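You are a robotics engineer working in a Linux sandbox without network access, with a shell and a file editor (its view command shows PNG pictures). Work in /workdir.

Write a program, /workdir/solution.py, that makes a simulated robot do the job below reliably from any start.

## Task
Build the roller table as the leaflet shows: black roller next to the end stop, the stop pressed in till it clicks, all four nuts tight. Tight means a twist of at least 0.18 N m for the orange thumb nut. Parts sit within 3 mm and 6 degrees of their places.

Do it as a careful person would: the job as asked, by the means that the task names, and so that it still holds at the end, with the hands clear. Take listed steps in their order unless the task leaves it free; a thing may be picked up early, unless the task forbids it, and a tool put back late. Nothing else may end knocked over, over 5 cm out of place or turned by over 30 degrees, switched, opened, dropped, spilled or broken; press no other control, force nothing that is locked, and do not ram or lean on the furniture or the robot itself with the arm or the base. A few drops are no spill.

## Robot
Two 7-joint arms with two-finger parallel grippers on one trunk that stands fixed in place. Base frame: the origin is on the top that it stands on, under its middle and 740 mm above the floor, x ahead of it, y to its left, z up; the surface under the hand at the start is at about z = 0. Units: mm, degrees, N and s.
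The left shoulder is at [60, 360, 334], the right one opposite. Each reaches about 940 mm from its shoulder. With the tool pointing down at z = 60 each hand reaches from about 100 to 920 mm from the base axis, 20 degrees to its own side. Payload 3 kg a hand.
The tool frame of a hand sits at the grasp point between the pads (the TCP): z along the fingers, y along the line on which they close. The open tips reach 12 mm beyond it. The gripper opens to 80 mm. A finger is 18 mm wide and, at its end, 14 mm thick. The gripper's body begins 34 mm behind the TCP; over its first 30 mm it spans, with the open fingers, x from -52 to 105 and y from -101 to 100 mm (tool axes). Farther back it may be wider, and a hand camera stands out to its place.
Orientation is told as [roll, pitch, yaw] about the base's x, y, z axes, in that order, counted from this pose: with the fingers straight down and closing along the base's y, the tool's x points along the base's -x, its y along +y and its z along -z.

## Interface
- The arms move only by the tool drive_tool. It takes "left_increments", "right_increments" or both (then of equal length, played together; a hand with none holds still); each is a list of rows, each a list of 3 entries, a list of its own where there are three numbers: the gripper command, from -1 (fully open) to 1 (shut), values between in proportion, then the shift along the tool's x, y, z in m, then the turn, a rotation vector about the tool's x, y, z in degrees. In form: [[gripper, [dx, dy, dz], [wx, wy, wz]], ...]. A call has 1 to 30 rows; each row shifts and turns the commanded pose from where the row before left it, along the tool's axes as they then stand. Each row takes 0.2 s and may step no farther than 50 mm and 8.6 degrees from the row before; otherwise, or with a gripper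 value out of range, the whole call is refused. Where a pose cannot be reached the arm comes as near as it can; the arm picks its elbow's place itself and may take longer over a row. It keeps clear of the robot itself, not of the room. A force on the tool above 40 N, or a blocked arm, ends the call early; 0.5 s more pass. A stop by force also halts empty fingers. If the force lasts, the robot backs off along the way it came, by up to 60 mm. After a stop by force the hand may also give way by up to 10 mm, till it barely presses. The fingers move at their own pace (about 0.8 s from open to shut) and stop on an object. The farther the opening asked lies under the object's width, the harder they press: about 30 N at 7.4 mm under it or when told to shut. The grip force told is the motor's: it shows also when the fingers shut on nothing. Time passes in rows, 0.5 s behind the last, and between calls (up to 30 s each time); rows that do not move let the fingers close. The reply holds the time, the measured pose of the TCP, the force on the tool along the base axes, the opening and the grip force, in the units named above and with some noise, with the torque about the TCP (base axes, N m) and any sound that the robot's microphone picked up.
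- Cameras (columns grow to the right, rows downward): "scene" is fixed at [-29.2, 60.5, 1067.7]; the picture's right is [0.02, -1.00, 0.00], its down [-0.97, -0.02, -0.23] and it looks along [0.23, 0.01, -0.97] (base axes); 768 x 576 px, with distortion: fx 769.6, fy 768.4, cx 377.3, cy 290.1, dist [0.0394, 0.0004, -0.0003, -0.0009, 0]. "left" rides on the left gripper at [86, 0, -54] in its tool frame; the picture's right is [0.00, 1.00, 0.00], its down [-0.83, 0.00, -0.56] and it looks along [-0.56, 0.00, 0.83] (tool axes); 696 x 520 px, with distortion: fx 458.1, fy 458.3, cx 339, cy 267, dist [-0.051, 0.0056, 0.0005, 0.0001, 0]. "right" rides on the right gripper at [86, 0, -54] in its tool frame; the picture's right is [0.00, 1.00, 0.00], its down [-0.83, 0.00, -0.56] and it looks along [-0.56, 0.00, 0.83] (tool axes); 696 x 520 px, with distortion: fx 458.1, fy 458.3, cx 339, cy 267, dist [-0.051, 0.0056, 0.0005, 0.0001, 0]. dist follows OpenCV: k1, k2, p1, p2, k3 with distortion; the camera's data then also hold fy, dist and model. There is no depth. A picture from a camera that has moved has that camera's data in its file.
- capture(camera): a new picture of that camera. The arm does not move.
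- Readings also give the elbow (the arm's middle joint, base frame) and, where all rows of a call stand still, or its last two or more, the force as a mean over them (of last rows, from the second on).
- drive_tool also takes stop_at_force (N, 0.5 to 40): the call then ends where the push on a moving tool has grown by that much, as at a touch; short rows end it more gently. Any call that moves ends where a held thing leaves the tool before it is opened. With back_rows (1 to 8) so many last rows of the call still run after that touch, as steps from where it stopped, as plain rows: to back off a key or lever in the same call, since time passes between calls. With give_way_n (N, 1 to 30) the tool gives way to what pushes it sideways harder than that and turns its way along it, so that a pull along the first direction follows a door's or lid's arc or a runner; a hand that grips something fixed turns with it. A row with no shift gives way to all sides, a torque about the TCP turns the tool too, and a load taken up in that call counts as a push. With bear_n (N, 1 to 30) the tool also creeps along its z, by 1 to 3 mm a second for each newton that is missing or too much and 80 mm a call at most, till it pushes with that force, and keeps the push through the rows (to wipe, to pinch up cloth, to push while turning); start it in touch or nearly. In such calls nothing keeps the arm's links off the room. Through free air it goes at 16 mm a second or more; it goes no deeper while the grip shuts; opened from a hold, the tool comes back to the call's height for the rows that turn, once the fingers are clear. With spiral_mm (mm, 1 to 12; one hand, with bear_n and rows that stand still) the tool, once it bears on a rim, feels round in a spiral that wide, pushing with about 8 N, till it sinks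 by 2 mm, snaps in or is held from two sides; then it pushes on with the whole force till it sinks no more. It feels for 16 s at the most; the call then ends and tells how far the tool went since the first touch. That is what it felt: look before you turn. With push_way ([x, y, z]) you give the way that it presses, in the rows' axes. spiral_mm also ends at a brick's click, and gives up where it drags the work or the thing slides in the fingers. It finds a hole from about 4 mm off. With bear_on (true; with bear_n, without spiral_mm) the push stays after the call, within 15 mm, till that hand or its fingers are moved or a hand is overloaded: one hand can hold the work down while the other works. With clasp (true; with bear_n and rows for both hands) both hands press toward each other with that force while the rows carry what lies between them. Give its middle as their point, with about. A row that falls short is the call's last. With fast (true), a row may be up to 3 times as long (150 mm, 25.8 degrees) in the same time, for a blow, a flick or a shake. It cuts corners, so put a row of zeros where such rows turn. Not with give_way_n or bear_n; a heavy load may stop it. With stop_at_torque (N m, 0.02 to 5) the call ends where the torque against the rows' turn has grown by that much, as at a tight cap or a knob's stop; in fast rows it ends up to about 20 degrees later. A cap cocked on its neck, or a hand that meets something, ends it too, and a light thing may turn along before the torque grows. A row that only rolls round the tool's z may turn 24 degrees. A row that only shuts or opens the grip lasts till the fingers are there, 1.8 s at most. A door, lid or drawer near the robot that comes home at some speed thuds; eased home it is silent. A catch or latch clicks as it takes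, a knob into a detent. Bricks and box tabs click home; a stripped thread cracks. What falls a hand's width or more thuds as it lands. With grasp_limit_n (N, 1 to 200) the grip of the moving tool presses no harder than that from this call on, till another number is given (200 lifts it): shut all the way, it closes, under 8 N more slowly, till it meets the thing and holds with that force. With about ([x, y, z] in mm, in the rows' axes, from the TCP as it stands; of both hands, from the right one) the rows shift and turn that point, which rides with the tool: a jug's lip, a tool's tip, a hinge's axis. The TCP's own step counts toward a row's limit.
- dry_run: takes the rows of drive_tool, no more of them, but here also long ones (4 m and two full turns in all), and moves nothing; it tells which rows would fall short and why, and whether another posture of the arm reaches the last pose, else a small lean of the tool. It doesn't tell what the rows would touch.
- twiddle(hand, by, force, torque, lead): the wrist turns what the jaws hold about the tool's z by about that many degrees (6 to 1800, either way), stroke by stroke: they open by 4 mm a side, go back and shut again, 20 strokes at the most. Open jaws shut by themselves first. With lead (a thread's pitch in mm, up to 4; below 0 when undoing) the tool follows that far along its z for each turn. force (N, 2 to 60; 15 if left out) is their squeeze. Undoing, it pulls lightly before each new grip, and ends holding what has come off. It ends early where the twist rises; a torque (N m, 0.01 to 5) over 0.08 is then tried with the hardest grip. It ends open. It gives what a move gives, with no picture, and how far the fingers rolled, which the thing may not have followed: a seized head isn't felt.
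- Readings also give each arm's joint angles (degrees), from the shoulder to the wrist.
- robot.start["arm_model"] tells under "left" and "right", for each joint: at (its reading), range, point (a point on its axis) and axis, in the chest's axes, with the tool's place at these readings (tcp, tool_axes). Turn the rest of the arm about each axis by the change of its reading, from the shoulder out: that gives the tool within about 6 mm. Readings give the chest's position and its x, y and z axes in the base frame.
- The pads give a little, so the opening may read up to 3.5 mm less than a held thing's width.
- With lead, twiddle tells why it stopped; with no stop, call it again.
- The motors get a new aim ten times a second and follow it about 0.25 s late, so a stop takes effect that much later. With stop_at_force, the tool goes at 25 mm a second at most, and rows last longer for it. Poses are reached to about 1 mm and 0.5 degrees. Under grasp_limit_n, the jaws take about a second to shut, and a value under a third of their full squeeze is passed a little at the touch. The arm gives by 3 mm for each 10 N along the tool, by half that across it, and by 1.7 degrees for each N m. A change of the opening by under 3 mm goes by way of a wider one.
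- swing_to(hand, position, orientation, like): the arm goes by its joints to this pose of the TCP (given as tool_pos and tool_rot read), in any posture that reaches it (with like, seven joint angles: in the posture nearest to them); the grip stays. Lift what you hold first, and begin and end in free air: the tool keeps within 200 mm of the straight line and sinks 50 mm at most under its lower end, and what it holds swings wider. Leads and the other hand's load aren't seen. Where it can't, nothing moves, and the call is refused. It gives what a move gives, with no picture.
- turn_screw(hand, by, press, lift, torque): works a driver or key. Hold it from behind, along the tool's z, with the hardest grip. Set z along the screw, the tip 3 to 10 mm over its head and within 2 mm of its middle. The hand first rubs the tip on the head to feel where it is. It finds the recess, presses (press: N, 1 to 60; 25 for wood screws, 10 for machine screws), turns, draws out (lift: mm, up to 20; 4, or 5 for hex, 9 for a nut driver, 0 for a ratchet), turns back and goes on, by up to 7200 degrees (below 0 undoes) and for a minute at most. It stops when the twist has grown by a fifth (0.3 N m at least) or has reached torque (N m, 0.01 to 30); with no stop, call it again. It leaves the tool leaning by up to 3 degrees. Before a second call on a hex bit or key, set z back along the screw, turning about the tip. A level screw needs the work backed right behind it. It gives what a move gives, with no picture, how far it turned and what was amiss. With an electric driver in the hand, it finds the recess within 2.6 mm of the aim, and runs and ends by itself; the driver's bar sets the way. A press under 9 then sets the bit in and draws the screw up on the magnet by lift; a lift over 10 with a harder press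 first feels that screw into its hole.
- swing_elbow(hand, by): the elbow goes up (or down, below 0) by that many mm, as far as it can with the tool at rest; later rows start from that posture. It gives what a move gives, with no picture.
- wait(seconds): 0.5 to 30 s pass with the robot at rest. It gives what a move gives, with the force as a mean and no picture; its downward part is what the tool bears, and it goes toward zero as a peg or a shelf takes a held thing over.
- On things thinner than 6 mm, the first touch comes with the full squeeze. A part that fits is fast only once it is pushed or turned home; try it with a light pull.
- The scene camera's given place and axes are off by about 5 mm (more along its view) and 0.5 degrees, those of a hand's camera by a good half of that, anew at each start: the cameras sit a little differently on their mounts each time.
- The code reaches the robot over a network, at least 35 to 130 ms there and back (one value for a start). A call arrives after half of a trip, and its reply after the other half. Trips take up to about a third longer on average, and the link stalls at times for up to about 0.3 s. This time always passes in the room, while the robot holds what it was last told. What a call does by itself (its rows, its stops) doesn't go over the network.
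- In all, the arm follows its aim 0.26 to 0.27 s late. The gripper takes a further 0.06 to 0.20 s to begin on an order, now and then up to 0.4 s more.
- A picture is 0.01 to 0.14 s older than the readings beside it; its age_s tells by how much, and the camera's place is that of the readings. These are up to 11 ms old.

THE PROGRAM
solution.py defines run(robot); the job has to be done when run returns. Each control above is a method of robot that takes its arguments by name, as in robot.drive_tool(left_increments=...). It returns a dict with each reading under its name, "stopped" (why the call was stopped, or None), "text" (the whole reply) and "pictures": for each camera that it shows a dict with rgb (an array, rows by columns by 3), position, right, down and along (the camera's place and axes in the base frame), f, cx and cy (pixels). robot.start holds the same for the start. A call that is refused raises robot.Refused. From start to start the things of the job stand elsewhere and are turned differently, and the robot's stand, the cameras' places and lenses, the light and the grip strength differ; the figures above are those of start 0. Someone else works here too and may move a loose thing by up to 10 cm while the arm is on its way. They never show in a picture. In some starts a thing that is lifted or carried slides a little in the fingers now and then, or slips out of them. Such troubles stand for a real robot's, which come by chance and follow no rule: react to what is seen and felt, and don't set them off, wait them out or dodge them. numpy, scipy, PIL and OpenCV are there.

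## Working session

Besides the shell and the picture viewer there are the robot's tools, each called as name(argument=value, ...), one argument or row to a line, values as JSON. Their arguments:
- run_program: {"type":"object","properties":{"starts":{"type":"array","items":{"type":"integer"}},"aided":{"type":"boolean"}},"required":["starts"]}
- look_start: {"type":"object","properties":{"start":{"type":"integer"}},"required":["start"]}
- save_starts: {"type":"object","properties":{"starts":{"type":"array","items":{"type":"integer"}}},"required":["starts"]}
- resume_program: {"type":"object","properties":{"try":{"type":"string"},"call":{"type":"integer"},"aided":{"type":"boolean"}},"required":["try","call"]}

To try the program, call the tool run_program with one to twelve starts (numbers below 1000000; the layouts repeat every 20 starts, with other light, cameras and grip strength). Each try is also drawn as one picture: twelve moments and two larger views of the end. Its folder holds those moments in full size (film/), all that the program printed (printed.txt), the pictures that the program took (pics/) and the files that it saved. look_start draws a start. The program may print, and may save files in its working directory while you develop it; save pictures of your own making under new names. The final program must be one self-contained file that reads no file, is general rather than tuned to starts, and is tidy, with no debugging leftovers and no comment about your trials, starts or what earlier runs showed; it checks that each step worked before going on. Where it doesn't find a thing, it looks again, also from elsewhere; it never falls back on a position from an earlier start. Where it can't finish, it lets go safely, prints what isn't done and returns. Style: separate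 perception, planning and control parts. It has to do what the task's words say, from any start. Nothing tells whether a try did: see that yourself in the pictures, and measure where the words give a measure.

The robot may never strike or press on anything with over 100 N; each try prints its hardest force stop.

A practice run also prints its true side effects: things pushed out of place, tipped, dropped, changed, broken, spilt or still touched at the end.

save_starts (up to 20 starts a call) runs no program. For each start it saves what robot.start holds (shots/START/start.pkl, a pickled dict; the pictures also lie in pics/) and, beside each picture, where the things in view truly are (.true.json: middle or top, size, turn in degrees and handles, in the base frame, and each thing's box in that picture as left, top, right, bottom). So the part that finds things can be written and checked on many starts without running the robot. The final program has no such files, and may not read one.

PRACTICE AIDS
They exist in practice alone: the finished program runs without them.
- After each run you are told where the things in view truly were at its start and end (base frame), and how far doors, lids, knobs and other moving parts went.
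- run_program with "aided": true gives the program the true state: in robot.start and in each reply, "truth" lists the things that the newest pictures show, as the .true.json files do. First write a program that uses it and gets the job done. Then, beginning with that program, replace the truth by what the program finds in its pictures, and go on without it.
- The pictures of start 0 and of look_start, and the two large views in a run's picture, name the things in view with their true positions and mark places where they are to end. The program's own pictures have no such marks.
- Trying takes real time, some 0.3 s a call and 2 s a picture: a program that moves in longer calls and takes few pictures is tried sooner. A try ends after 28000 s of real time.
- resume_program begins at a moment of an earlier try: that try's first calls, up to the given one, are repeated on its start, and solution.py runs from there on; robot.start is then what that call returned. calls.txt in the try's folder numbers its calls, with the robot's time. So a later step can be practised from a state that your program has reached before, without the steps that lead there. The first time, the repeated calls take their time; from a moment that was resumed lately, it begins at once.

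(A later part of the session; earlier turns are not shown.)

```bash
cd /workdir && cat src/p3_see.py
```

```text
# ======================================================================================
# Perception
# ======================================================================================

CAMERA_TILT = 34.2
CAMERA_MOUNT = pose((86, 0, -54), turn(Y, -CAMERA_TILT) @ turn(Z, 90))

# Each paint under white light: hue, leeway of the hue, least and greatest saturation.  Hue and
# saturation are the angle and length of (log red/green, log blue/green).
PAINTS = {
    "green": (-108, 24, 0.35, 9),
    "pink": (14, 25, 0.45, 9),
    "purple": (65, 25, 0.27, 9),
    "orange": (-56, 22, 0.58, 9),
    "wood": (-58, 28, 0.17, 0.8),
    "silver": (0, 180, 0, 0.24),
    "black": (0, 180, 0, 0.5),
}
BRIGHT, DARK = 130, 58      # every picture is scaled to the first; black paint stays under the second


@dataclass(eq=False)
class Thing:
    shape: Shape
    place: np.ndarray

    @property
    def middle(self):
        return self.place[:3, 3]


@dataclass(eq=False)
class Seat:
    """A part's place in the frame, and how far the work on it has come."""
    shape: Shape
    place: np.ndarray       # in the frame's axes
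    part: Thing = None
    fast: bool = False      # lying home, clicked in or tight
    mishaps: int = 0
    hand: tuple = None      # the side, and the tool's pose in the frame's axes, that put the part in


@dataclass
class Fit:
    place: np.ndarray
    support: float      # share of the edge points that should show and do
    count: int          # edge points that should show
    score: float        # how closely and how clearly they show
    firmness: np.ndarray  # turns a change of the pose into the misfit that it would cause


class Camera:
    """What is known of one hand camera: how it sits on the tool, and what grey looks like to it."""

    def __init__(self):
        self.mount = CAMERA_MOUNT
        self.grey = None


class View:
    """One picture with the pose of the tool that took it."""

    def __init__(self, picture, camera, tool, gap):
        self.camera, self.tool = camera, tool
        self.focal = np.array([picture["f"], picture.get("fy", picture["f"])])
        self.centre = np.array([picture["cx"], picture["cy"]])
        self.lens = np.array(picture.get("dist", np.zeros(5)), float)
        image = cv2.GaussianBlur(np.asarray(picture["rgb"], np.float32), (0, 0), 0.7)
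        if camera.grey is None:
            camera.grey = np.median(image[::4, ::4].reshape(-1, 3), axis=0)
        image /= np.float32(camera.grey)
        self.image = image * np.float32(BRIGHT / np.percentile(image[::4, ::4].mean(2), 70))
        self.size = np.array(image.shape[1::-1])
        self.fingers = np.array([np.sort([np.array(low) * (1, s, 1), np.array(high) * (1, s, 1)], axis=0)
                                 for s in (-1, 1) for low, high in (
                                     ((-10, gap / 2, -14), (10, gap / 2 + 15, 12.5)),
                                     ((-12, gap / 2 + 7, -60), (12, gap / 2 + 32, -3)))])

    @property
    def place(self):
        return self.tool @ self.camera.mount

    def project(self, points):
        seen = apply(inv(self.place), points)
        x, y = (seen[:, :2] / np.maximum(seen[:, 2:], 1)).T
        k1, k2, p1, p2, k3 = self.lens
        r = np.minimum(x * x + y * y, 2)
        gain = 1 + r * (k1 + r * (k2 + r * k3))
        bent = np.c_[x * gain + 2 * p1 * x * y + p2 * (r + 2 * x * x),
                     y * gain + 2 * p2 * x * y + p1 * (r + 2 * y * y)]
        return bent * self.focal + self.centre

    def ground(self, pixels, height):
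        """Where the sights through these pixels meet the level plane at that height."""
        flat = (np.array(pixels, float).reshape(-1, 1, 2) - self.centre) / self.focal
        flat = cv2.undistortPoints(flat, np.eye(3), self.lens).reshape(-1, 2)
        ways = np.c_[flat, np.ones(len(flat))] @ self.place[:3, :3].T
        eye = self.place[:3, 3]
        return eye + ways * ((height - eye[2]) / np.minimum(ways[:, 2:], -0.05))

    def shows(self, points, others=()):
        """Tells for each point whether it is in the picture and not behind a finger or a thing."""
        pixels, eye = self.project(points), self.place[:3, 3]
        shown = (pixels > 5).all(1) & (pixels < self.size - 6).all(1)
        shown &= (points - eye) @ self.place[:3, 2] > 20
        shown &= ~sights_blocked(self.camera.mount[:3, 3], apply(inv(self.tool), points), self.fingers, 1.0)
        for thing in others:
            back = inv(thing.place)
            shown[shown] &= ~thing.shape.hides(apply(back, eye), apply(back, points[shown]), 1.0)
        return shown

    def colours(self, pixels):
        pixels = np.float32(pixels)
        return cv2.remap(self.image, pixels[..., 0], pixels[..., 1], cv2.INTER_CUBIC,
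                         borderMode=cv2.BORDER_REPLICATE)


def has_paint(colours, paint, vivid=1.0):
    red, green, blue = np.moveaxis(np.log(np.maximum(colours, 0) + 3), -1, 0)
    hue, leeway, least, most = PAINTS[paint]
    chroma = (red - green + 1j * (blue - green)) * np.exp(-1j * np.radians(hue))
    good = (np.abs(np.angle(chroma, deg=True)) <= leeway) & (least * vivid <= abs(chroma)) & (abs(chroma) < most)
    if paint == "black":
        return good & (colours.mean(-1) < DARK)
    return good & (colours.max(-1) > (DARK if paint == "silver" else 20))


def paint_share(thing, view, others=()):
    """The share of the thing's visible skin that has its paint; None if too little shows."""
    points = apply(thing.place, thing.shape.skin[:, 0])
    normals = thing.shape.skin[:, 1] @ thing.place[:3, :3].T
    shown = ((unit(view.place[:3, 3] - points) * normals).sum(1) > 0.4) & view.shows(points, others)
    if shown.sum() < 3:
        return None
    return has_paint(view.colours(view.project(points[shown])[None]), thing.shape.paint).mean()


class EdgeScan:
    """The picture's edges across the outline that a thing would have at a guessed pose."""

    def __init__(self, shape, place, view, others, spread, extra):
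        points, tangents = shape.outline(apply(inv(place), view.place[:3, 3]))
        shown = view.shows(apply(place, points), others)
        points, tangents = points[shown], tangents[shown]
        pixels = view.project(apply(place, points))
        along = view.project(apply(place, points + 0.1 * tangents)) - pixels
        long_enough = norm(along, axis=1) > 0.02
        self.points, self.pixels, along = points[long_enough], pixels[long_enough], unit(along[long_enough])
        self.view, self.place, self.across = view, place, np.c_[-along[:, 1], along[:, 0]]
        self.slopes = np.stack([self.moved(nudged(place, 0.01 * d)) / 0.01 for d in np.eye(6)], axis=1)
        reach = min(60, np.ceil((np.abs(self.slopes) @ spread).max(initial=0) + extra))
        self.offsets = np.arange(-reach - 1, reach + 1.1, 0.5)
        self.peaks = self.fine = np.zeros((0, len(self.offsets)))
        if len(self.points):
            line = self.pixels[:, None] + self.offsets[:, None] * self.across[:, None]
            profile = sum(view.colours(line + k * along[:, None]) for k in (-2, 0, 2)) / 3
            steep = norm(np.gradient(profile, axis=1), axis=2) * 2
            steep *= np.sqrt(120 / (np.abs(profile).mean(2) + 20))
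            before, after = np.roll(steep, 1, axis=1), np.roll(steep, -1, axis=1)
            peak = (steep >= before) & (steep > after)
            peak[:, :2] = peak[:, -2:] = False
            self.peaks = np.where(peak, steep ** 2 / (steep ** 2 + 5.0 ** 2), 0)
            self.fine = self.offsets + 0.25 * (before - after) / np.minimum(before - 2 * steep + after, -1e-6)
            self.steep = np.where(peak, steep, 0)

    def moved(self, place):
        """How far each outline point moves across its edge if the thing is at that pose."""
        return ((self.view.project(apply(place, self.points)) - self.pixels) * self.across).sum(1)

    def votes(self, changes, blur):
        """How much edge lies under the outline after each of these changes of pose."""
        if not len(self.points):
            return np.zeros(len(changes))
        steps = np.arange(-int(2 * blur), int(2 * blur) + 1)
        near = ndimage.grey_dilation(self.peaks, structure=-(steps[None] / (2.0 * blur)) ** 2)
        near = np.maximum(near, 0)
        near[:, [0, -1]] = 0
        column = np.rint(2 * (changes @ self.slopes.T - self.offsets[0])).astype(int)
        return near[np.arange(len(near)), np.clip(column, 0, near.shape[1] - 1)].sum(1)

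    def matches(self, width):
        """Offset and weight of the edge that best belongs to each outline point."""
        if not len(self.points):
            return np.zeros(0), np.zeros(0)
        rows = np.arange(len(self.points))
        best = (np.sqrt(self.steep) * np.exp(-0.5 * (self.offsets / width) ** 2)).argmax(1)
        offsets = self.fine[rows, best]
        return offsets, self.peaks[rows, best] / (1 + (offsets / (0.5 * width)) ** 2)


def coarse_fit(shape, guess, views, spread, others=(), least=8):
    """The pose on a grid round the guess whose outline meets the most edges, and their share."""
    scans = [EdgeScan(shape, guess, view, others, spread, 3) for view in views]
    slopes = np.vstack([scan.slopes for scan in scans])
    if len(slopes) < least:
        return guess, 0.0
    travel = np.percentile(np.abs(slopes), 85, axis=0) * spread
    blur = 1.5
    while np.prod(2 * np.rint(travel / blur) + 1) > 3000:
        blur *= 1.2
    grids = [np.linspace(-s, s, 2 * int(n) + 1) if n else [0] for s, n in zip(spread, np.rint(travel / blur))]
    changes = np.array(list(itertools.product(*grids)))
    share = sum(scan.votes(changes, blur) for scan in scans) / len(slopes)
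    best = np.argmax(share - 0.02 * ((changes / np.maximum(spread, 1e-6)) ** 2).sum(1))
    return nudged(guess, changes[best]), share[best]


def fit(shape, guess, views, spread, others=()):
    """Lays the shape's outline on the pictures' edges.

    spread tells how far the thing may be from the guess, along and about its own axes.
    """
    spread = np.array(spread, float)
    place, _ = coarse_fit(shape, guess, views, spread, others)
    trust = np.diag(0.6 / np.maximum(spread, 1e-4))
    for width in (2.5, 1.8, 1.3, 1.3):
        scans = [EdgeScan(shape, place, view, others, 0 * spread, 2 * width) for view in views]
        offsets, weights = np.hstack([scan.matches(width) for scan in scans])
        root = np.sqrt(weights)
        rows = np.vstack([np.vstack([scan.slopes for scan in scans]) * root[:, None], trust])
        wanted = np.r_[offsets * root, trust @ change_between(place, guess)]
        place = nudged(place, np.linalg.lstsq(rows, wanted, rcond=None)[0])
    count = max(len(weights), 1)
    return Fit(place, np.sum(weights > 0.25) / count, count, weights.sum() / count, np.linalg.cholesky(rows.T @ rows).T)


def best_fit(shape, guesses, views, spread, others=(), least=20):
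    """The best fit from several guesses, of which at least so many edge points must show."""
    spread = np.array(spread, float)
    rough = sorted((coarse_fit(shape, guess, views, spread, others, least) for guess in guesses),
                   key=lambda result: -result[1])
    return max((fit(shape, place, views, spread / 2, others) for place, _ in rough[:3]),
               key=lambda result: result.score * (result.count >= least))


def calibrate(camera, views, frame):
    """Works out how the camera sits on the tool from several views of the frame.

    Returns the frame's pose, or None if the views do not agree on it.
    """
    for spread in ((8, 8, 6, 0.6, 0.6, 1.5), (1.5, 1.5, 1.5, 0.3, 0.3, 0.4)):
        fits = [(view, fit(FRAME, frame, [view], spread)) for view in views]
        seen = [(view.tool, inv(view.place) @ f.place, f.firmness) for view, f in fits if f.support > 0.55]
        if len(seen) < 3:
            return None

        def unpack(values):
            return nudged(CAMERA_MOUNT, values[:6]), at(values[6], values[7], 0, values[8])

        def misfit(values):
            mount, place = unpack(values)
            return np.concatenate([firmness @ change_between(tool @ mount @ relative, place)
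                                   for tool, relative, firmness in seen] + [values[:6] / (8, 8, 8, 1, 1, 1)])

        camera.mount, frame = unpack(least_squares(misfit, np.r_[np.zeros(6), frame[:2, 3], yaw_of(frame)]).x)
    return frame if fit(FRAME, frame, views, (0.3, 0.3, 0, 0, 0, 0.1)).support > 0.6 else None


def blobs(view, paint, height, least, most):
    """Patches of a paint with an area between least and most, as points on a level plane."""
    pixel_area = ((view.place[2, 3] - height) / view.focal[0]) ** 2
    patches = []
    for vivid in (1.0, 1.5):
        mask = cv2.morphologyEx(np.uint8(has_paint(view.image, paint, vivid)), cv2.MORPH_OPEN, np.ones((3, 3)))
        count, labels, stats, _ = cv2.connectedComponentsWithStats(mask)
        patches += [view.ground(np.argwhere(labels == label)[::3, ::-1], height) for label in range(1, count)
                    if least < stats[label, cv2.CC_STAT_AREA] * pixel_area < most]
    return patches


def ground_edges(view, height, yaw, cell=2.0):
    """Edge strength across and along the direction yaw, on a grid over a level plane."""
    middle = view.ground([view.centre], height)[0]
    steps = np.arange(-1, 1, cell / (0.85 * norm(view.place[:3, 3] - middle))) * 0.85 * norm(view.place[:3, 3] - middle)
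    grid = apply(at(*middle, yaw), np.stack(np.meshgrid(steps, steps, [0]), axis=-1)[:, :, 0])
    pixels = view.project(grid.reshape(-1, 3)).reshape(*grid.shape[:2], 2)
    flat = view.colours(pixels) * (pixels > 0).all(2, keepdims=True) * (pixels < view.size).all(2, keepdims=True)
    inside = ndimage.minimum_filter(flat.sum(2) > 0, 3)
    across, along = (norm(slope, axis=2) * inside for slope in np.gradient(flat, axis=(0, 1)))
    return grid, [np.maximum(a - b, 0) / (a + 6) for a, b in ((across, along), (along, across))]


def strongest(scores, grid, yaw, apart):
    """The local peaks of a score over a ground grid, as (score, pose)."""
    peaks = np.argwhere((scores == ndimage.maximum_filter(scores, apart)) & (scores > 0.2))
    return [(scores[i, j], at(*grid[i, j, :2], 0, yaw)) for i, j in peaks]


def distinct(seeds, apart, most):
    """The best-scoring poses that lie well apart."""
    kept = []
    for _, place in sorted(seeds, key=lambda seed: -seed[0]):
        if len(kept) < most and all(norm(place[:3, 3] - other[:3, 3]) > apart for other in kept):
            kept.append(place)
    return kept


def roller_seeds(view):
    """Places where two edges run side by side, a roller's width apart, between two ends."""
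    seeds = []
    for yaw in range(0, 180, 9):
        grid, (across, along) = ground_edges(view, 19, yaw)
        sides = ndimage.uniform_filter1d(ndimage.maximum_filter1d(across, 3, axis=0), 29, axis=1)
        ends = ndimage.uniform_filter1d(ndimage.maximum_filter1d(along, 3, axis=1), 11, axis=0)
        sides = np.minimum(np.roll(sides, 7, axis=0), np.roll(sides, -7, axis=0))
        ends = np.minimum(np.roll(ends, 17, axis=1), np.roll(ends, -17, axis=1))
        seeds += strongest(np.sqrt(np.maximum(sides * ends, 0)), grid, yaw, 9)
    return distinct(seeds, 14, 40)


def level_under(view, shape, place, others):
    """The height of what a thing lies on: a board if there is wood round it, else the table."""
    length = np.abs(shape.edges[:, 0, 0]).max()
    ring = np.array([(x * length, y * (shape.width / 2 + 7), 0) for x in np.linspace(-0.8, 0.8, 7) for y in (-1, 1)])
    ring = apply(at(*place[:2, 3], BOARD_TOP, yaw_of(place)), ring)
    ring = ring[view.shows(ring, [*others, Thing(shape, place)])]
    on_board = len(ring) and has_paint(view.colours(view.project(ring)[None]), "wood").mean() > 0.3
    return BOARD_TOP if on_board else 0


def confirmed(shape, result, view, others, support=0.55):
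    """The thing, if the fit's edges and the paint inside them bear it out."""
    thing = Thing(shape, result.place)
    share = paint_share(thing, view, others)
    return thing if result.count >= 25 and result.support > support and share is not None and share > 0.5 else None


def find_parts(view, shape, others):
    """All loose parts of one shape that the view shows, apart from the known other things."""
    if shape in ROLLERS:
        seeds = [[place] for place in roller_seeds(view)]
    else:
        seeds = []
        for points in blobs(view, shape.paint, BOARD_TOP + 1.3 * shape.rest, 150, 2500 if shape is NUT else 12000):
            centre, sides, yaw = cv2.minAreaRect(np.float32(points[:, :2]))
            yaws = {RAIL: [yaw + 90 * (sides[0] < sides[1])], STOP: range(0, 180, 15), NUT: [0]}[shape]
            seeds.append([at(*centre, 0, yaw) for yaw in yaws])
    found = []
    for guesses in seeds:
        middle = raised(guesses[0], BOARD_TOP + shape.rest)
        known = [*others, *found]
        if not view.shows(middle[None, :3, 3], known)[0] or clearance(middle[None, :3, 3], known) < 8:
            continue
        height = level_under(view, shape, middle, known) + shape.rest
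        spread = (8, 8, 0, 0, 0, {NUT: 0, RAIL: 2}.get(shape, 8))
        thing = confirmed(shape, best_fit(shape, [raised(g, height) for g in guesses], [view], spread, known),
                          view, known)
        if thing and clearance(thing.middle[None], known) > 8:
            found.append(thing)
    return found


def find_frame(view, others=()):
    """The frame's pose, searched for round every green patch that could be its socket."""
    fits = [best_fit(FRAME, [at(*points.mean(0)[:2], 0, yaw) @ pose(-SOCKET_X * X) for yaw in range(0, 360, 6)],
                     [view], (12, 14, 0, 0, 0, 3), others, least=150)
            for points in blobs(view, "green", 36, 300, 6000)]
    fits = [fit(FRAME, f.place, [view], (3, 3, 5, 0, 0, 0.5), others) for f in fits if f.count > 100]
    best = max(fits, key=lambda f: f.support * f.count, default=None)
    return at(*best.place[:2, 3], 0, yaw_of(best.place)) if best and best.support > 0.5 else None


def find_leaflet(views, others):
    """The leaflet, searched for along the longest straight edges on the table."""
    seeds = []
    for view, yaw in itertools.product(views, range(-135, -44, 3)):
        grid, (across, _) = ground_edges(view, 4, yaw, 3.0)
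        seeds += strongest(ndimage.uniform_filter1d(ndimage.maximum_filter1d(across, 2, axis=0), 70, axis=1),
                           grid, yaw, (7, 70))
    seeds = [seed for seed in seeds if clearance(raised(seed[1], 10)[None, :3, 3], others) > 30]
    guesses = [place @ pose(slide * X) for place in distinct(seeds, 50, 14) for slide in range(-180, 181, 60)]
    result = best_fit(LEAFLET, guesses, views, (32, 8, 0, 0, 0, 3), others, least=90) if guesses else None
    return Thing(LEAFLET, result.place) if result and result.count > 90 and result.support > 0.5 else None


def clearance(points, things):
    """The least distance of any of the points from any of the things."""
    return min((thing.shape.gaps(apply(inv(thing.place), points)).min() for thing in things), default=np.inf)


def find_in_hand(view, load):
    """The held part's pose in the tool's axes; the farther it seems to have slid, the plainer that must be."""
    shape, guess = load.shape, view.tool @ load.place
    pitch = 0.6 if shape is RAIL else 2.2
    spread = np.array((1.6, 0.6, 1.2, 0, pitch, 0.3))
    starts = [nudged(guess, (x, 0, z, 0, 2 * pitch * k, 0))
              for x in (0, -3, 3) for z in (0, 2, -2, -4, -6) for k in (0, -1, 1, -2, 2)]
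    rough = sorted((coarse_fit(shape, start, [view], spread) for start in starts), key=lambda result: -result[1])
    fits = [fit(shape, place, [view], spread / 2) for place, _ in rough[:10]]
    fits += [fit(shape, guess, [view], spread), fit(shape, guess, [view], spread * (1, 1, 0, 0, 0, 1))]
    best = max(fits, key=lambda f: f.score - 0.03 * norm(change_between(guess, f.place) * (0.5, 0, 1, 0, 1 / pitch, 0)))
    return inv(view.tool) @ best.place if best.support > 0.4 else load.place


class Scene:
    """What stands where, as last seen."""

    def __init__(self, shoulders):
        self.posts = [Thing(STAND, np.eye(4)), *(Thing(FOOT, at(x, y, 0)) for x, y, _ in shoulders)]
        self.frame = self.leaflet = None
        self.seats = [Seat(shape, place) for shape, place in STEPS]
        self.loose = []
        self.spots = []     # places that picked-up parts have left free

    @property
    def built(self):
        return [seat.part for seat in self.seats if seat.part]

    def next_seat(self):
        return next((seat for seat in self.seats if not (seat.part and seat.fast)), None)

    def things(self, without=None):
        everything = (*self.posts, self.frame, self.leaflet, *self.built, *self.loose)
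        return [thing for thing in everything if thing and thing is not without]

    def parts(self, shape):
        return [part for part in self.loose if part.shape is shape]

    def add_parts(self, view):
        for shape in (RAIL, STOP, NUT, BLACK, SILVER):
            self.loose += find_parts(view, shape, self.things())

    def take_stock(self, view):
        """Brings everything up to date that a view from above shows."""
        if not self.track_frame(view):
            place = find_frame(view)
            if place is not None:
                self.move_frame(place)
        seat = self.next_seat()
        if view.shows(apply(self.frame.place @ seat.place, seat.shape.edges[:, 0]), self.posts).all():
            self.check_seat(seat, view)
        self.loose = [part for part in self.loose
                      if not view.shows(apply(part.place, part.shape.edges[:, 0]), self.posts).all()]
        self.add_parts(view)

    def move_frame(self, place):
        shift = place @ inv(self.frame.place)
        for thing in (self.frame, *self.built):
            thing.place = shift @ thing.place

    def track_frame(self, view, *in_front):
        """Follows the frame where it has moved a little; tells whether it was found."""
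        for spread, least in (((2.5, 2.5, 0, 0, 0, 0.8), 10), ((8, 8, 0, 0, 0, 3), 30)):
            result = fit(FRAME, self.frame.place, [view], spread, [*self.built, *in_front])
            if result.count >= least and result.support > 0.55:
                self.move_frame(result.place)
                return True
        return False

    def refit(self, part, view):
        """Measures a loose part from close by; forgets it, and tells so, if it is not there."""
        shape, others = part.shape, self.things(part)
        other_level = BOARD_TOP * np.sign(BOARD_TOP / 2 + shape.rest - part.middle[2])
        for place in (part.place, raised(part.place, other_level)):
            result = fit(shape, place, [view], (6, 6, 0, 0, 0, {NUT: 0, RAIL: 2}.get(shape, 7)), others)
            if confirmed(shape, result, view, others):
                part.place = result.place
                return True
        self.loose.remove(part)
        return False

    def take_away(self, part):
        """Notes that a part was picked up, and what could lie in its place."""
        self.loose.remove(part)
        if part.shape is RAIL:
            self.spots += [Thing(NUT, part.place @ at(x, 0, NUT.rest - RAIL.rest)) for x in (-80, -40, 0, 40, 80)]
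        elif part.shape in ROLLERS:
            self.spots.append(Thing(SILVER, part.place))

    def free_spots(self, part):
        """Free places in which a part would lie still, the nearest first."""
        spots = [spot.place for spot in self.spots
                 if spot.shape is part.shape and clearance(spot.middle[None], self.things()) > 40]
        return sorted(spots, key=lambda spot: norm(spot[:3, 3] - part.middle))

    def check_seat(self, seat, view):
        """Notes, and tells, whether the view shows a part in the seat."""
        seat.part = None
        others = [self.frame, *self.built]
        for height in (THREAD, 0) if seat.shape is NUT else (0,):
            place = raised(self.frame.place @ seat.place, height)
            result = fit(seat.shape, place, [view], (2.5, 2.5, 0, 0, 0, 0.6 * (seat.shape is RAIL)), others)
            if confirmed(seat.shape, result, view, others, 0.4) and norm(change_between(place, result.place)) < 3:
                seat.part = Thing(seat.shape, place)
        return seat.part is not None
```

```bash
cd /workdir && cat src/p4_plan.py src/p5_control.py
```

```text
# ======================================================================================
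# Planning
# ======================================================================================

DOWN = np.diag([-1.0, 1.0, -1.0])       # the tool's axes with the fingers straight down
FINGER_TIP = 12                         # beyond the tool's origin
STANDOFF = 50                           # the hand looks at a part from this far before its grip
LIFT = 12                               # straight up, out of a cradle
FIRST_TURN = 100                        # takes a nut onto its thread
TILTS = (0, 10, -10, 15, 20, 25, 30, 35, 40)


@dataclass
class Handling:
    """How one kind of part is held and put in."""
    tips: float         # height of the lowest fingertip in the part's axes
    touch: float        # the pads bear on the part up to this far over the tips
    opening: float      # of the fingers on their way to the part
    release: float      # opening that lets it go
    entry: float        # height over its seat at which the part can first meet the frame
    push: float         # force that ends its way down
    caught: tuple       # between these heights over its seat it has found its way in
    slides: tuple = (0,)        # places along the part where it may be held
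    off_middle: float = 0.0     # what each mm of that costs
    headings: tuple = (0, 180)  # turns that leave the part looking the same
    leans: tuple = (0,)         # turns about its length with which it may go in, the best first


ROLLING = Handling(-4.5, 9, 42, 28.5, 21, 3, (-4, 6), (0, -10, -17, -22), 1 / 12, leans=(16, 12, 8, 4, 0))
HANDLING = {
    STOP: Handling(5, 20, 36, 22, 14, 5, (-4, 5)),
    BLACK: ROLLING,
    SILVER: ROLLING,
    RAIL: Handling(-3.5, 9.5, 40, 28, 21, 5, (-4, 6), (4, 40, 76), 1 / 50),
    NUT: Handling(-7.5, 12.5, 42, 33, 9, 3, (THREAD - 2.6, THREAD + 1.6), headings=tuple(range(0, 360, 15))),
}


def skin_of(low, high, step):
    """Points spread over the faces of a block."""
    axes = [np.linspace(a, b, int(np.ceil((b - a) / step)) + 1) for a, b in zip(low, high)]
    points = np.array(list(itertools.product(*axes)))
    return points[((points == low) | (points == high)).any(1)]


PALM = np.vstack([skin_of((-22, -101, -50), (22, 101, -34), 9), skin_of((-22, -101, -108), (22, 101, -50), 22),
                  skin_of((-53, -20, -82), (-22, 20, -45), 12), skin_of((22, -15, -98), (112, 15, -49), 14),
                  [turn(Z, angle) @ (47, 0, z) for angle in range(0, 360, 30) for z in range(-260, -107, 25)]])
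FINGER = np.array([(x * np.interp(z, (-20, -4), (10.5, 9)), y * np.interp(z, (-22, -6), (26, 14.3)), z)
                   for x, y in ((-1, 0), (1, 0), (-1, 1), (0, 1), (1, 1)) for z in (*range(12, -19, -3), -26, -34)])
PAD = np.array(list(itertools.product(np.linspace(-9, 9, 13), [0], np.linspace(-8, FINGER_TIP, 15))))


def finger_points(gap):
    finger = FINGER + gap / 2 * Y
    return np.vstack([finger, finger * (1, -1, 1)])


def part_points(thing):
    return apply(thing.place, np.vstack([thing.shape.edges[::3, 0], thing.shape.skin[:, 0]]))


def grip_pose(handling, tilt, slide):
    """The tool's pose in the part's axes, with the pads' bearing patch at slide along the part."""
    rotation = turn(Y, tilt) @ DOWN
    pad = PAD @ rotation.T
    bearing = pad[pad[:, 2] <= pad[:, 2].min() + handling.touch]
    shift = (-slide - bearing[:, 0].mean(), 0, handling.tips - pad[:, 2].min())
    return pose(shift, rotation)


def backed(tool, distance):
    return tool @ pose(-distance * Z)


def aimed(target, distance, pitch, yaw):
    """The tool's pose from which its camera looks at a point."""
    rotation = turn(Z, yaw) @ turn(Y, pitch) @ DOWN
    return pose(target - rotation @ apply(CAMERA_MOUNT, distance * Z), rotation)


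def between(a, b, step, angle=8.0):
    """Evenly spaced poses on the straight way from a to b, without a."""
    change = change_between(a, b)
    count = int(max(1, np.ceil(norm(change[:3]) / step), np.ceil(norm(change[3:]) / angle)))
    return [nudged(a, change * (i + 1) / count) for i in range(count)]


class Linkage:
    """The kinematics of one arm."""

    def __init__(self, start, side):
        model = start["arm_model"][side]
        chest = pose(start["chest position"], np.transpose(start["chest axes"]))
        self.readings, self.limits = np.array(model["at"]), np.array(model["range"])
        self.points, self.axes = apply(chest, model["point"]), unit(np.array(model["axis"]) @ chest[:3, :3].T)
        self.tool = chest @ pose(model["tcp"], np.transpose(model["tool_axes"]))
        self.shoulder = self.points[0]

    def chain(self, joints):
        """The tool's pose, and a point and the axis of each joint."""
        moved, points, axes = np.eye(4), [], []
        for point, axis, angle in zip(self.points, self.axes, joints - self.readings):
            points.append(apply(moved, point))
            axes.append(moved[:3, :3] @ axis)
            rotation = turn(axis, angle)
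            moved = moved @ pose(point - rotation @ point, rotation)
        return moved @ self.tool, np.array(points), np.array(axes)

    def solve(self, tool, near=None):
        """Joint angles for a pose, elbow up or else like the angles near; None if there are none."""
        free_roll, middle = near is None, self.limits[6].mean()
        if free_roll:
            away = tool[:3, 3] - self.shoulder
            near = np.array([np.degrees(np.arctan2(away[1], away[0])) * self.axes[0, 2], 0, 0, 135, 0, 45, 0])
            now, _, axes = self.chain(near)
            near[6] = yaw_of(inv(now) @ tool) * np.sign(axes[6] @ now[:3, 2])
        joints = np.array(near, float)
        for _ in range(20):
            now, points, axes = self.chain(joints)
            error = np.r_[(tool - now)[:3, 3] / 300, cv2.Rodrigues(tool[:3, :3] @ now[:3, :3].T)[0].ravel()]
            if norm(error) < 1e-3:
                if free_roll:
                    joints[6] = (joints[6] - middle + 180) % 360 - 180 + middle
                return joints
            slopes = np.vstack([np.cross(axes, now[:3, 3] - points).T / 300, axes.T]) * (np.arange(7) != 2)
            step = slopes.T @ np.linalg.solve(slopes @ slopes.T + 1e-4 * np.eye(6), error)
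            joints += np.degrees(step) * min(1, 0.5 / np.abs(step).max())
        return None

    def slack(self, joints):
        """How far the joints are from their ends; the elbow alone may come close to its end."""
        if joints is None:
            return -np.inf
        return (np.minimum(joints - self.limits[:, 0], self.limits[:, 1] - joints) - (8, 8, 8, 0, 8, 8, 8)).min()

    def over(self, tool, height):
        """The pose raised to a height, and drawn outward if the arm cannot fold so far."""
        outward = unit((tool[:3, 3] - self.shoulder) * (1, 1, 0))
        for distance in range(0, 121, 15):
            above = pose(distance * outward) @ raised(tool, max(0, height - tool[2, 3]))
            joints = self.solve(above)
            if self.slack(joints) > (2 if height > tool[2, 3] else 0):
                return above, joints
        return None, None

    def arc(self, start, end):
        """The tool's poses while all joints turn evenly from one set of angles to another."""
        ends = self.chain(start)[0], self.chain(end)[0]
        count = int(1 + max(norm((ends[1] - ends[0])[:3, 3]) / 35, np.abs(end - start).max() / 7.5))
        return [self.chain(joints)[0] for joints in np.linspace(start, end, count + 1)[1:]]


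@dataclass
class Transfer:
    """One way of taking a part to where it is to go."""
    cost: float
    side: str
    part: Thing
    heading: float      # the part is taken as if it were turned by this much
    grip: np.ndarray    # the tool's pose in the part's axes
    seat: np.ndarray    # the part's pose in the axes of what it is put on


class Planner:
    """Chooses grips and ways that the arms can reach and that keep clear of the scene."""

    def __init__(self, scene, linkages):
        self.scene, self.linkages = scene, linkages

    def room(self, tool, points, without=None):
        """How far these points of the hand stay from everything, the boards' cradles included."""
        points = apply(tool, points)
        return min(points[:, 2].min() - 16, clearance(points, self.scene.things(without)))

    def fingers_fit(self, tool, gap, without):
        """Only rollers in their slots, which give way a little, may be all but touched."""
        fingers, built = apply(tool, finger_points(gap)), self.scene.built
        return all(clearance(fingers, [thing]) > (0.3 if thing.shape in ROLLERS and thing in built else 2)
                   for thing in self.scene.things(without) if thing is self.scene.frame
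                   or thing.shape is LEAFLET or norm(thing.middle - tool[:3, 3]) < 200)

    def strain(self, side, tool, gap, without=None):
        """The cost of having the tool at a pose; infinite if the arm or the hand does not fit."""
        joints = self.linkages[side].solve(tool)
        slack = self.linkages[side].slack(joints)
        if slack < 1.5 or not self.fingers_fit(tool, gap, without):
            return np.inf
        room, straight_wrist = self.room(tool, PALM, without), max(0, 1 - abs(joints[5]) / 10)
        return np.inf if room < 3.5 else max(0, 7 - slack) / 2 + max(0, 12 - room) / 2 + straight_wrist

    def cost_of(self, side, stages, gap, part):
        """The worst strain among some poses."""
        worst = 0.0
        for tool in stages:
            worst = max(worst, self.strain(side, tool, gap, part))
            if worst == np.inf:
                break
        return worst

    def transfers(self, part, base, seat, building):
        """The ways to take a part to a seat on a base, the best first."""
        handling, found = HANDLING[part.shape], []
        threading, way = building and part.shape is NUT, norm((base @ seat)[:2, 3] - part.middle[:2]) / 100
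        turns = range(0, FIRST_TURN + 1, 20) if threading else [0]
        sides = [side for side, linkage in self.linkages.items() if part.middle[1] * np.sign(linkage.shoulder[1]) > -120]
        for side, tilt, slide in itertools.product(sides, [0] if threading else TILTS, handling.slides):
            grip = grip_pose(handling, tilt, slide)
            least = way + abs(tilt) / 12 + abs(slide) * handling.off_middle
            if sum(transfer.cost < least for transfer in found) > 8:
                continue
            takes, puts = [], []
            for heading in handling.headings:
                tool = part.place @ spin(Z, heading) @ grip
                stages = raised(tool, LIFT), tool, backed(tool, STANDOFF)
                takes.append((self.cost_of(side, stages, handling.opening, part), heading, yaw_of(tool)))
            takes = sorted(take for take in takes if take[0] < np.inf)
            for heading, lean in itertools.product(handling.headings * bool(takes), handling.leans if building else [0]):
                place = seat @ spin(X, -lean) @ spin(Z, heading)
                stages = [raised(base @ place @ grip, handling.entry + 9)] + [base @ place @ spin(Z, -t) @ grip for t in turns]
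                cost = self.cost_of(side, stages, part.shape.width - 1, part) + (handling.leans[0] - lean) / 10
                puts += [(cost, place, yaw_of(stages[0]))] * bool(cost < np.inf)
            for put_cost, place, put_yaw in puts:
                cost, heading = min((least + put_cost + cost + abs((put_yaw - yaw + 180) % 360 - 180) / 120, heading)
                                    for cost, heading, yaw in takes)
                found.append(Transfer(cost, side, part, heading, grip, place))
        return sorted(found, key=lambda transfer: transfer.cost)

    def relay_spots(self, part, seat):
        """The free places from which a part could go to its seat, the best first."""
        rated = []
        for spot in self.scene.free_spots(part)[:4]:
            onward = self.transfers(Thing(part.shape, spot), self.scene.frame.place, seat, True)
            rated += [(transfer.cost + norm(spot[:3, 3] - part.middle) / 100, spot) for transfer in onward[:1]]
        return [spot for _, spot in sorted(rated, key=lambda entry: entry[0])]

    def turning_room(self, side, tool, axis):
        """How far the tool can go round an upright axis, anticlockwise and clockwise."""
        linkage, ends = self.linkages[side], []
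        for way in (1, -1):
            angle, near = 0, linkage.solve(tool)
            while near is not None:
                turned = pose(axis) @ spin(Z, way * (angle + 6)) @ pose(-axis) @ tool
                near = linkage.solve(turned, near)
                if linkage.slack(near) < 2 or self.room(turned, PALM) < 8:
                    break
                angle += 6
            ends.append(angle)
        return ends

    def turning_grips(self, axis):
        """Upright grips on a seated nut as (span of a stroke, side, the tool's pose at its start)."""
        found = []
        for side, heading in itertools.product(self.linkages, range(0, 360, 60)):
            tool = at(*axis, heading) @ grip_pose(HANDLING[NUT], 0, 0)
            if self.linkages[side].slack(self.linkages[side].solve(tool)) > 2 and self.room(tool, PALM) > 8:
                back, forth = self.turning_room(side, tool, axis)
                found.append((back + forth, side, tool @ spin(Z, -back)))
        return found

    def route(self, side, start, goal, points, without=None):
        """Poses that lead the hand from start to goal over everything; None if there is no way."""
        linkage = self.linkages[side]
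        ends = [(tool[:3, 3], self.room(tool, points, without)) for tool in (start, goal)]

        def passable(tool):
            needed = min(16, *(room + 0.15 * norm(tool[:3, 3] - end) for end, room in ends))
            return self.room(tool, points, without) > needed - 1.5

        lowest = min(start[2, 3], goal[2, 3])
        for height in lowest + np.array([0, 25, 50, 75, 100, 130, 170, 220, 280]):
            (first, first_joints), (last, last_joints) = linkage.over(start, height), linkage.over(goal, height)
            if first is None or last is None:
                continue
            straights = between(start, first, 25), between(last, goal, 25)
            poses = straights[0] + linkage.arc(first_joints, last_joints)[:-1] + [last] + straights[1]
            if all(map(passable, poses)) and all(linkage.slack(linkage.solve(p)) > 0 for p in sum(straights, [])):
                return poses
        return None

    def viewpoints(self, side, sights):
        """The tool's poses for sights (target, distance, pitch, yaw), drawn back where the hand needs room."""
        poses = []
        for target, distance, pitch, yaw in sights:
            options = (aimed(target, distance + more, pitch + steeper, yaw)
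                       for more, steeper in itertools.product((0, 40, 80), (0, 10, 20)))
            poses += itertools.islice((tool for tool in options if self.strain(side, tool, 80) < 1
                                       and self.room(tool, np.vstack([PALM, finger_points(80)])) > 25), 1)
        return poses

    def frame_views(self, side):
        """Poses that show the frame from different sides, to calibrate a camera by."""
        return self.viewpoints(side, [(apply(self.scene.frame.place, (along, 0, WALL_TOP)), *rest) for along, *rest in
                                      ((-90, 200, 34, 0), (-30, 180, 15, -45), (40, 180, 15, 45), (110, 200, 34, 0))])

    def part_views(self, side, point):
        """Poses that show a point from straight above and from three sides."""
        return self.viewpoints(side, [(point, 220, pitch, yaw) for pitch, yaw in ((34, 0), (5, -70), (5, 0), (5, 70))])


# ======================================================================================
# Control
# ======================================================================================

class Mishap(Exception):
    """A step went wrong in a way that a fresh look may mend."""


class Link:
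    """The robot, its latest readings and what it has heard."""

    def __init__(self, robot):
        self.robot, self.readings, self.sounds = robot, robot.start, set()

    def call(self, name, **arguments):
        try:
            self.readings = getattr(self.robot, name)(**arguments)
        except self.robot.Refused as refusal:
            raise Mishap(f"the robot refused a move: {refusal}") from refusal
        for line in re.findall("heard:.*", self.readings["text"]):
            self.sounds.update(re.findall(r"\w+", line))
        return self.readings

    def heard(self, sound):
        """Tells whether a sound has come since it was last asked for."""
        came = sound in self.sounds
        self.sounds.discard(sound)
        return came


class Arm:
    """One arm with its gripper and camera."""

    def __init__(self, link, side):
        self.link, self.side = link, side
        self.linkage, self.camera = Linkage(link.readings, side), Camera()
        self.opening = 80.0     # asked of the fingers
        self.load = None        # the held part, in the tool's axes
        self.aim = self.tool    # the commanded pose, which the joints reach only in small jumps

    def reading(self, name):
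        return np.array(self.link.readings[f"{self.side}_{name}"], float)

    @property
    def tool(self):
        rotation = Rotation.from_euler("xyz", self.reading("tool_rot"), degrees=True).as_matrix()
        return pose(self.reading("tool_pos"), rotation @ DOWN)

    @property
    def gap(self):
        return float(self.reading("finger_gap"))

    @property
    def carried(self):
        """The held part in the base's axes."""
        return Thing(self.load.shape, self.tool @ self.load.place)

    @property
    def twist(self):
        """The torque with which the tool turns what it holds about its z."""
        return -self.reading("ft_torque") @ self.tool[:3, 2]

    def outline(self, opening=0.0):
        """Points on the hand and its load, in the tool's axes."""
        load = [part_points(self.load)] if self.load else []
        return np.vstack([PALM, finger_points(max(self.gap, opening)), *load])

    def grips(self, shape):
        return shape.width - 3.5 < self.gap < shape.width + 1.2

    def look(self):
        picture = self.link.robot.capture(camera=self.side)["pictures"][self.side]
        return View(picture, self.camera, self.tool, self.gap)

    def row(self, change=(0, 0, 0, 0, 0, 0)):
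        return [1 - self.opening / 40, [float(v) / 1000 for v in change[:3]], [float(v) for v in change[3:]]]

    def rows_through(self, poses, step=45.0, angle=8.4):
        stops = [self.aim]
        for goal in poses:
            stops += between(stops[-1], goal, step, angle)
        return [self.row(change_between(a, b)) for a, b in zip(stops, stops[1:])]

    def rolls(self, angle, step):
        count = int(np.ceil(abs(angle) / step))
        return [self.row((0, 0, 0, 0, 0, angle / count)) for _ in range(count)]

    def drive(self, rows, **options):
        """Plays rows; tells whether they ran to their end."""
        for first in range(0, len(rows), 30):
            batch = rows[first:first + 30]
            stopped = self.link.call("drive_tool", **{f"{self.side}_increments": batch}, **options)["stopped"]
            for _, shift, rotation in batch:
                self.aim = nudged(self.aim, np.r_[1000 * np.array(shift), rotation])
            error = change_between(self.aim, self.tool)
            self.aim = self.tool if stopped or "bear_n" in options or norm(error) > 2 else nudged(self.aim, 0.35 * error)
            if stopped:
                return False
        return True

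    def follow(self, poses, step=45.0, **options):
        """Goes through poses in free air."""
        arrived = self.drive(self.rows_through(poses, step) + [self.row()], **options)
        if arrived and norm(change_between(self.tool, poses[-1])) > 2.5:
            arrived = self.drive(self.rows_through(poses[-1:], step) + [self.row()], **options)
        if self.load and not self.grips(self.load.shape):
            raise Mishap(f"the {self.load.shape.name} slipped out of the fingers")
        if not arrived or norm(change_between(self.tool, poses[-1])) > 6:
            raise Mishap(f"the {self.side} hand was stopped on its way")

    def can_follow(self, poses):
        """Asks the robot whether the arm gets through these poses clear of itself."""
        stops = [self.aim, *poses]
        rows = [self.row(change_between(a, b)) for a, b in zip(stops, stops[1:])]
        try:
            return f"{self.side} hand would fall short" not in self.link.robot.dry_run(**{f"{self.side}_increments": rows})
        except self.link.robot.Refused:
            return False

    def lower(self, start, depth, step, force):
        """Goes straight down from a pose close by till it is pushed back; tells whether that happened."""
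        return not self.drive(self.rows_through([start, raised(start, -depth)], step), stop_at_force=force)

    def bear(self, force, rows=None, **options):
        """Pushes straight down with a force, standing still or through some rows."""
        self.drive(rows or [self.row()] * 5, bear_n=force, push_way=(-self.tool[2, :3]).tolist(), **options)

    def set_fingers(self, opening):
        self.opening = opening
        self.drive([self.row()])

    def let_go(self, opening):
        self.load = None
        self.set_fingers(opening)

    def take_posture(self, joints):
        """Turns the joints to other angles for the same pose of the tool."""
        self.link.call("swing_to", hand=self.side, position=self.reading("tool_pos").tolist(),
                       orientation=self.reading("tool_rot").tolist(), like=joints.tolist())
        self.aim = self.tool
```

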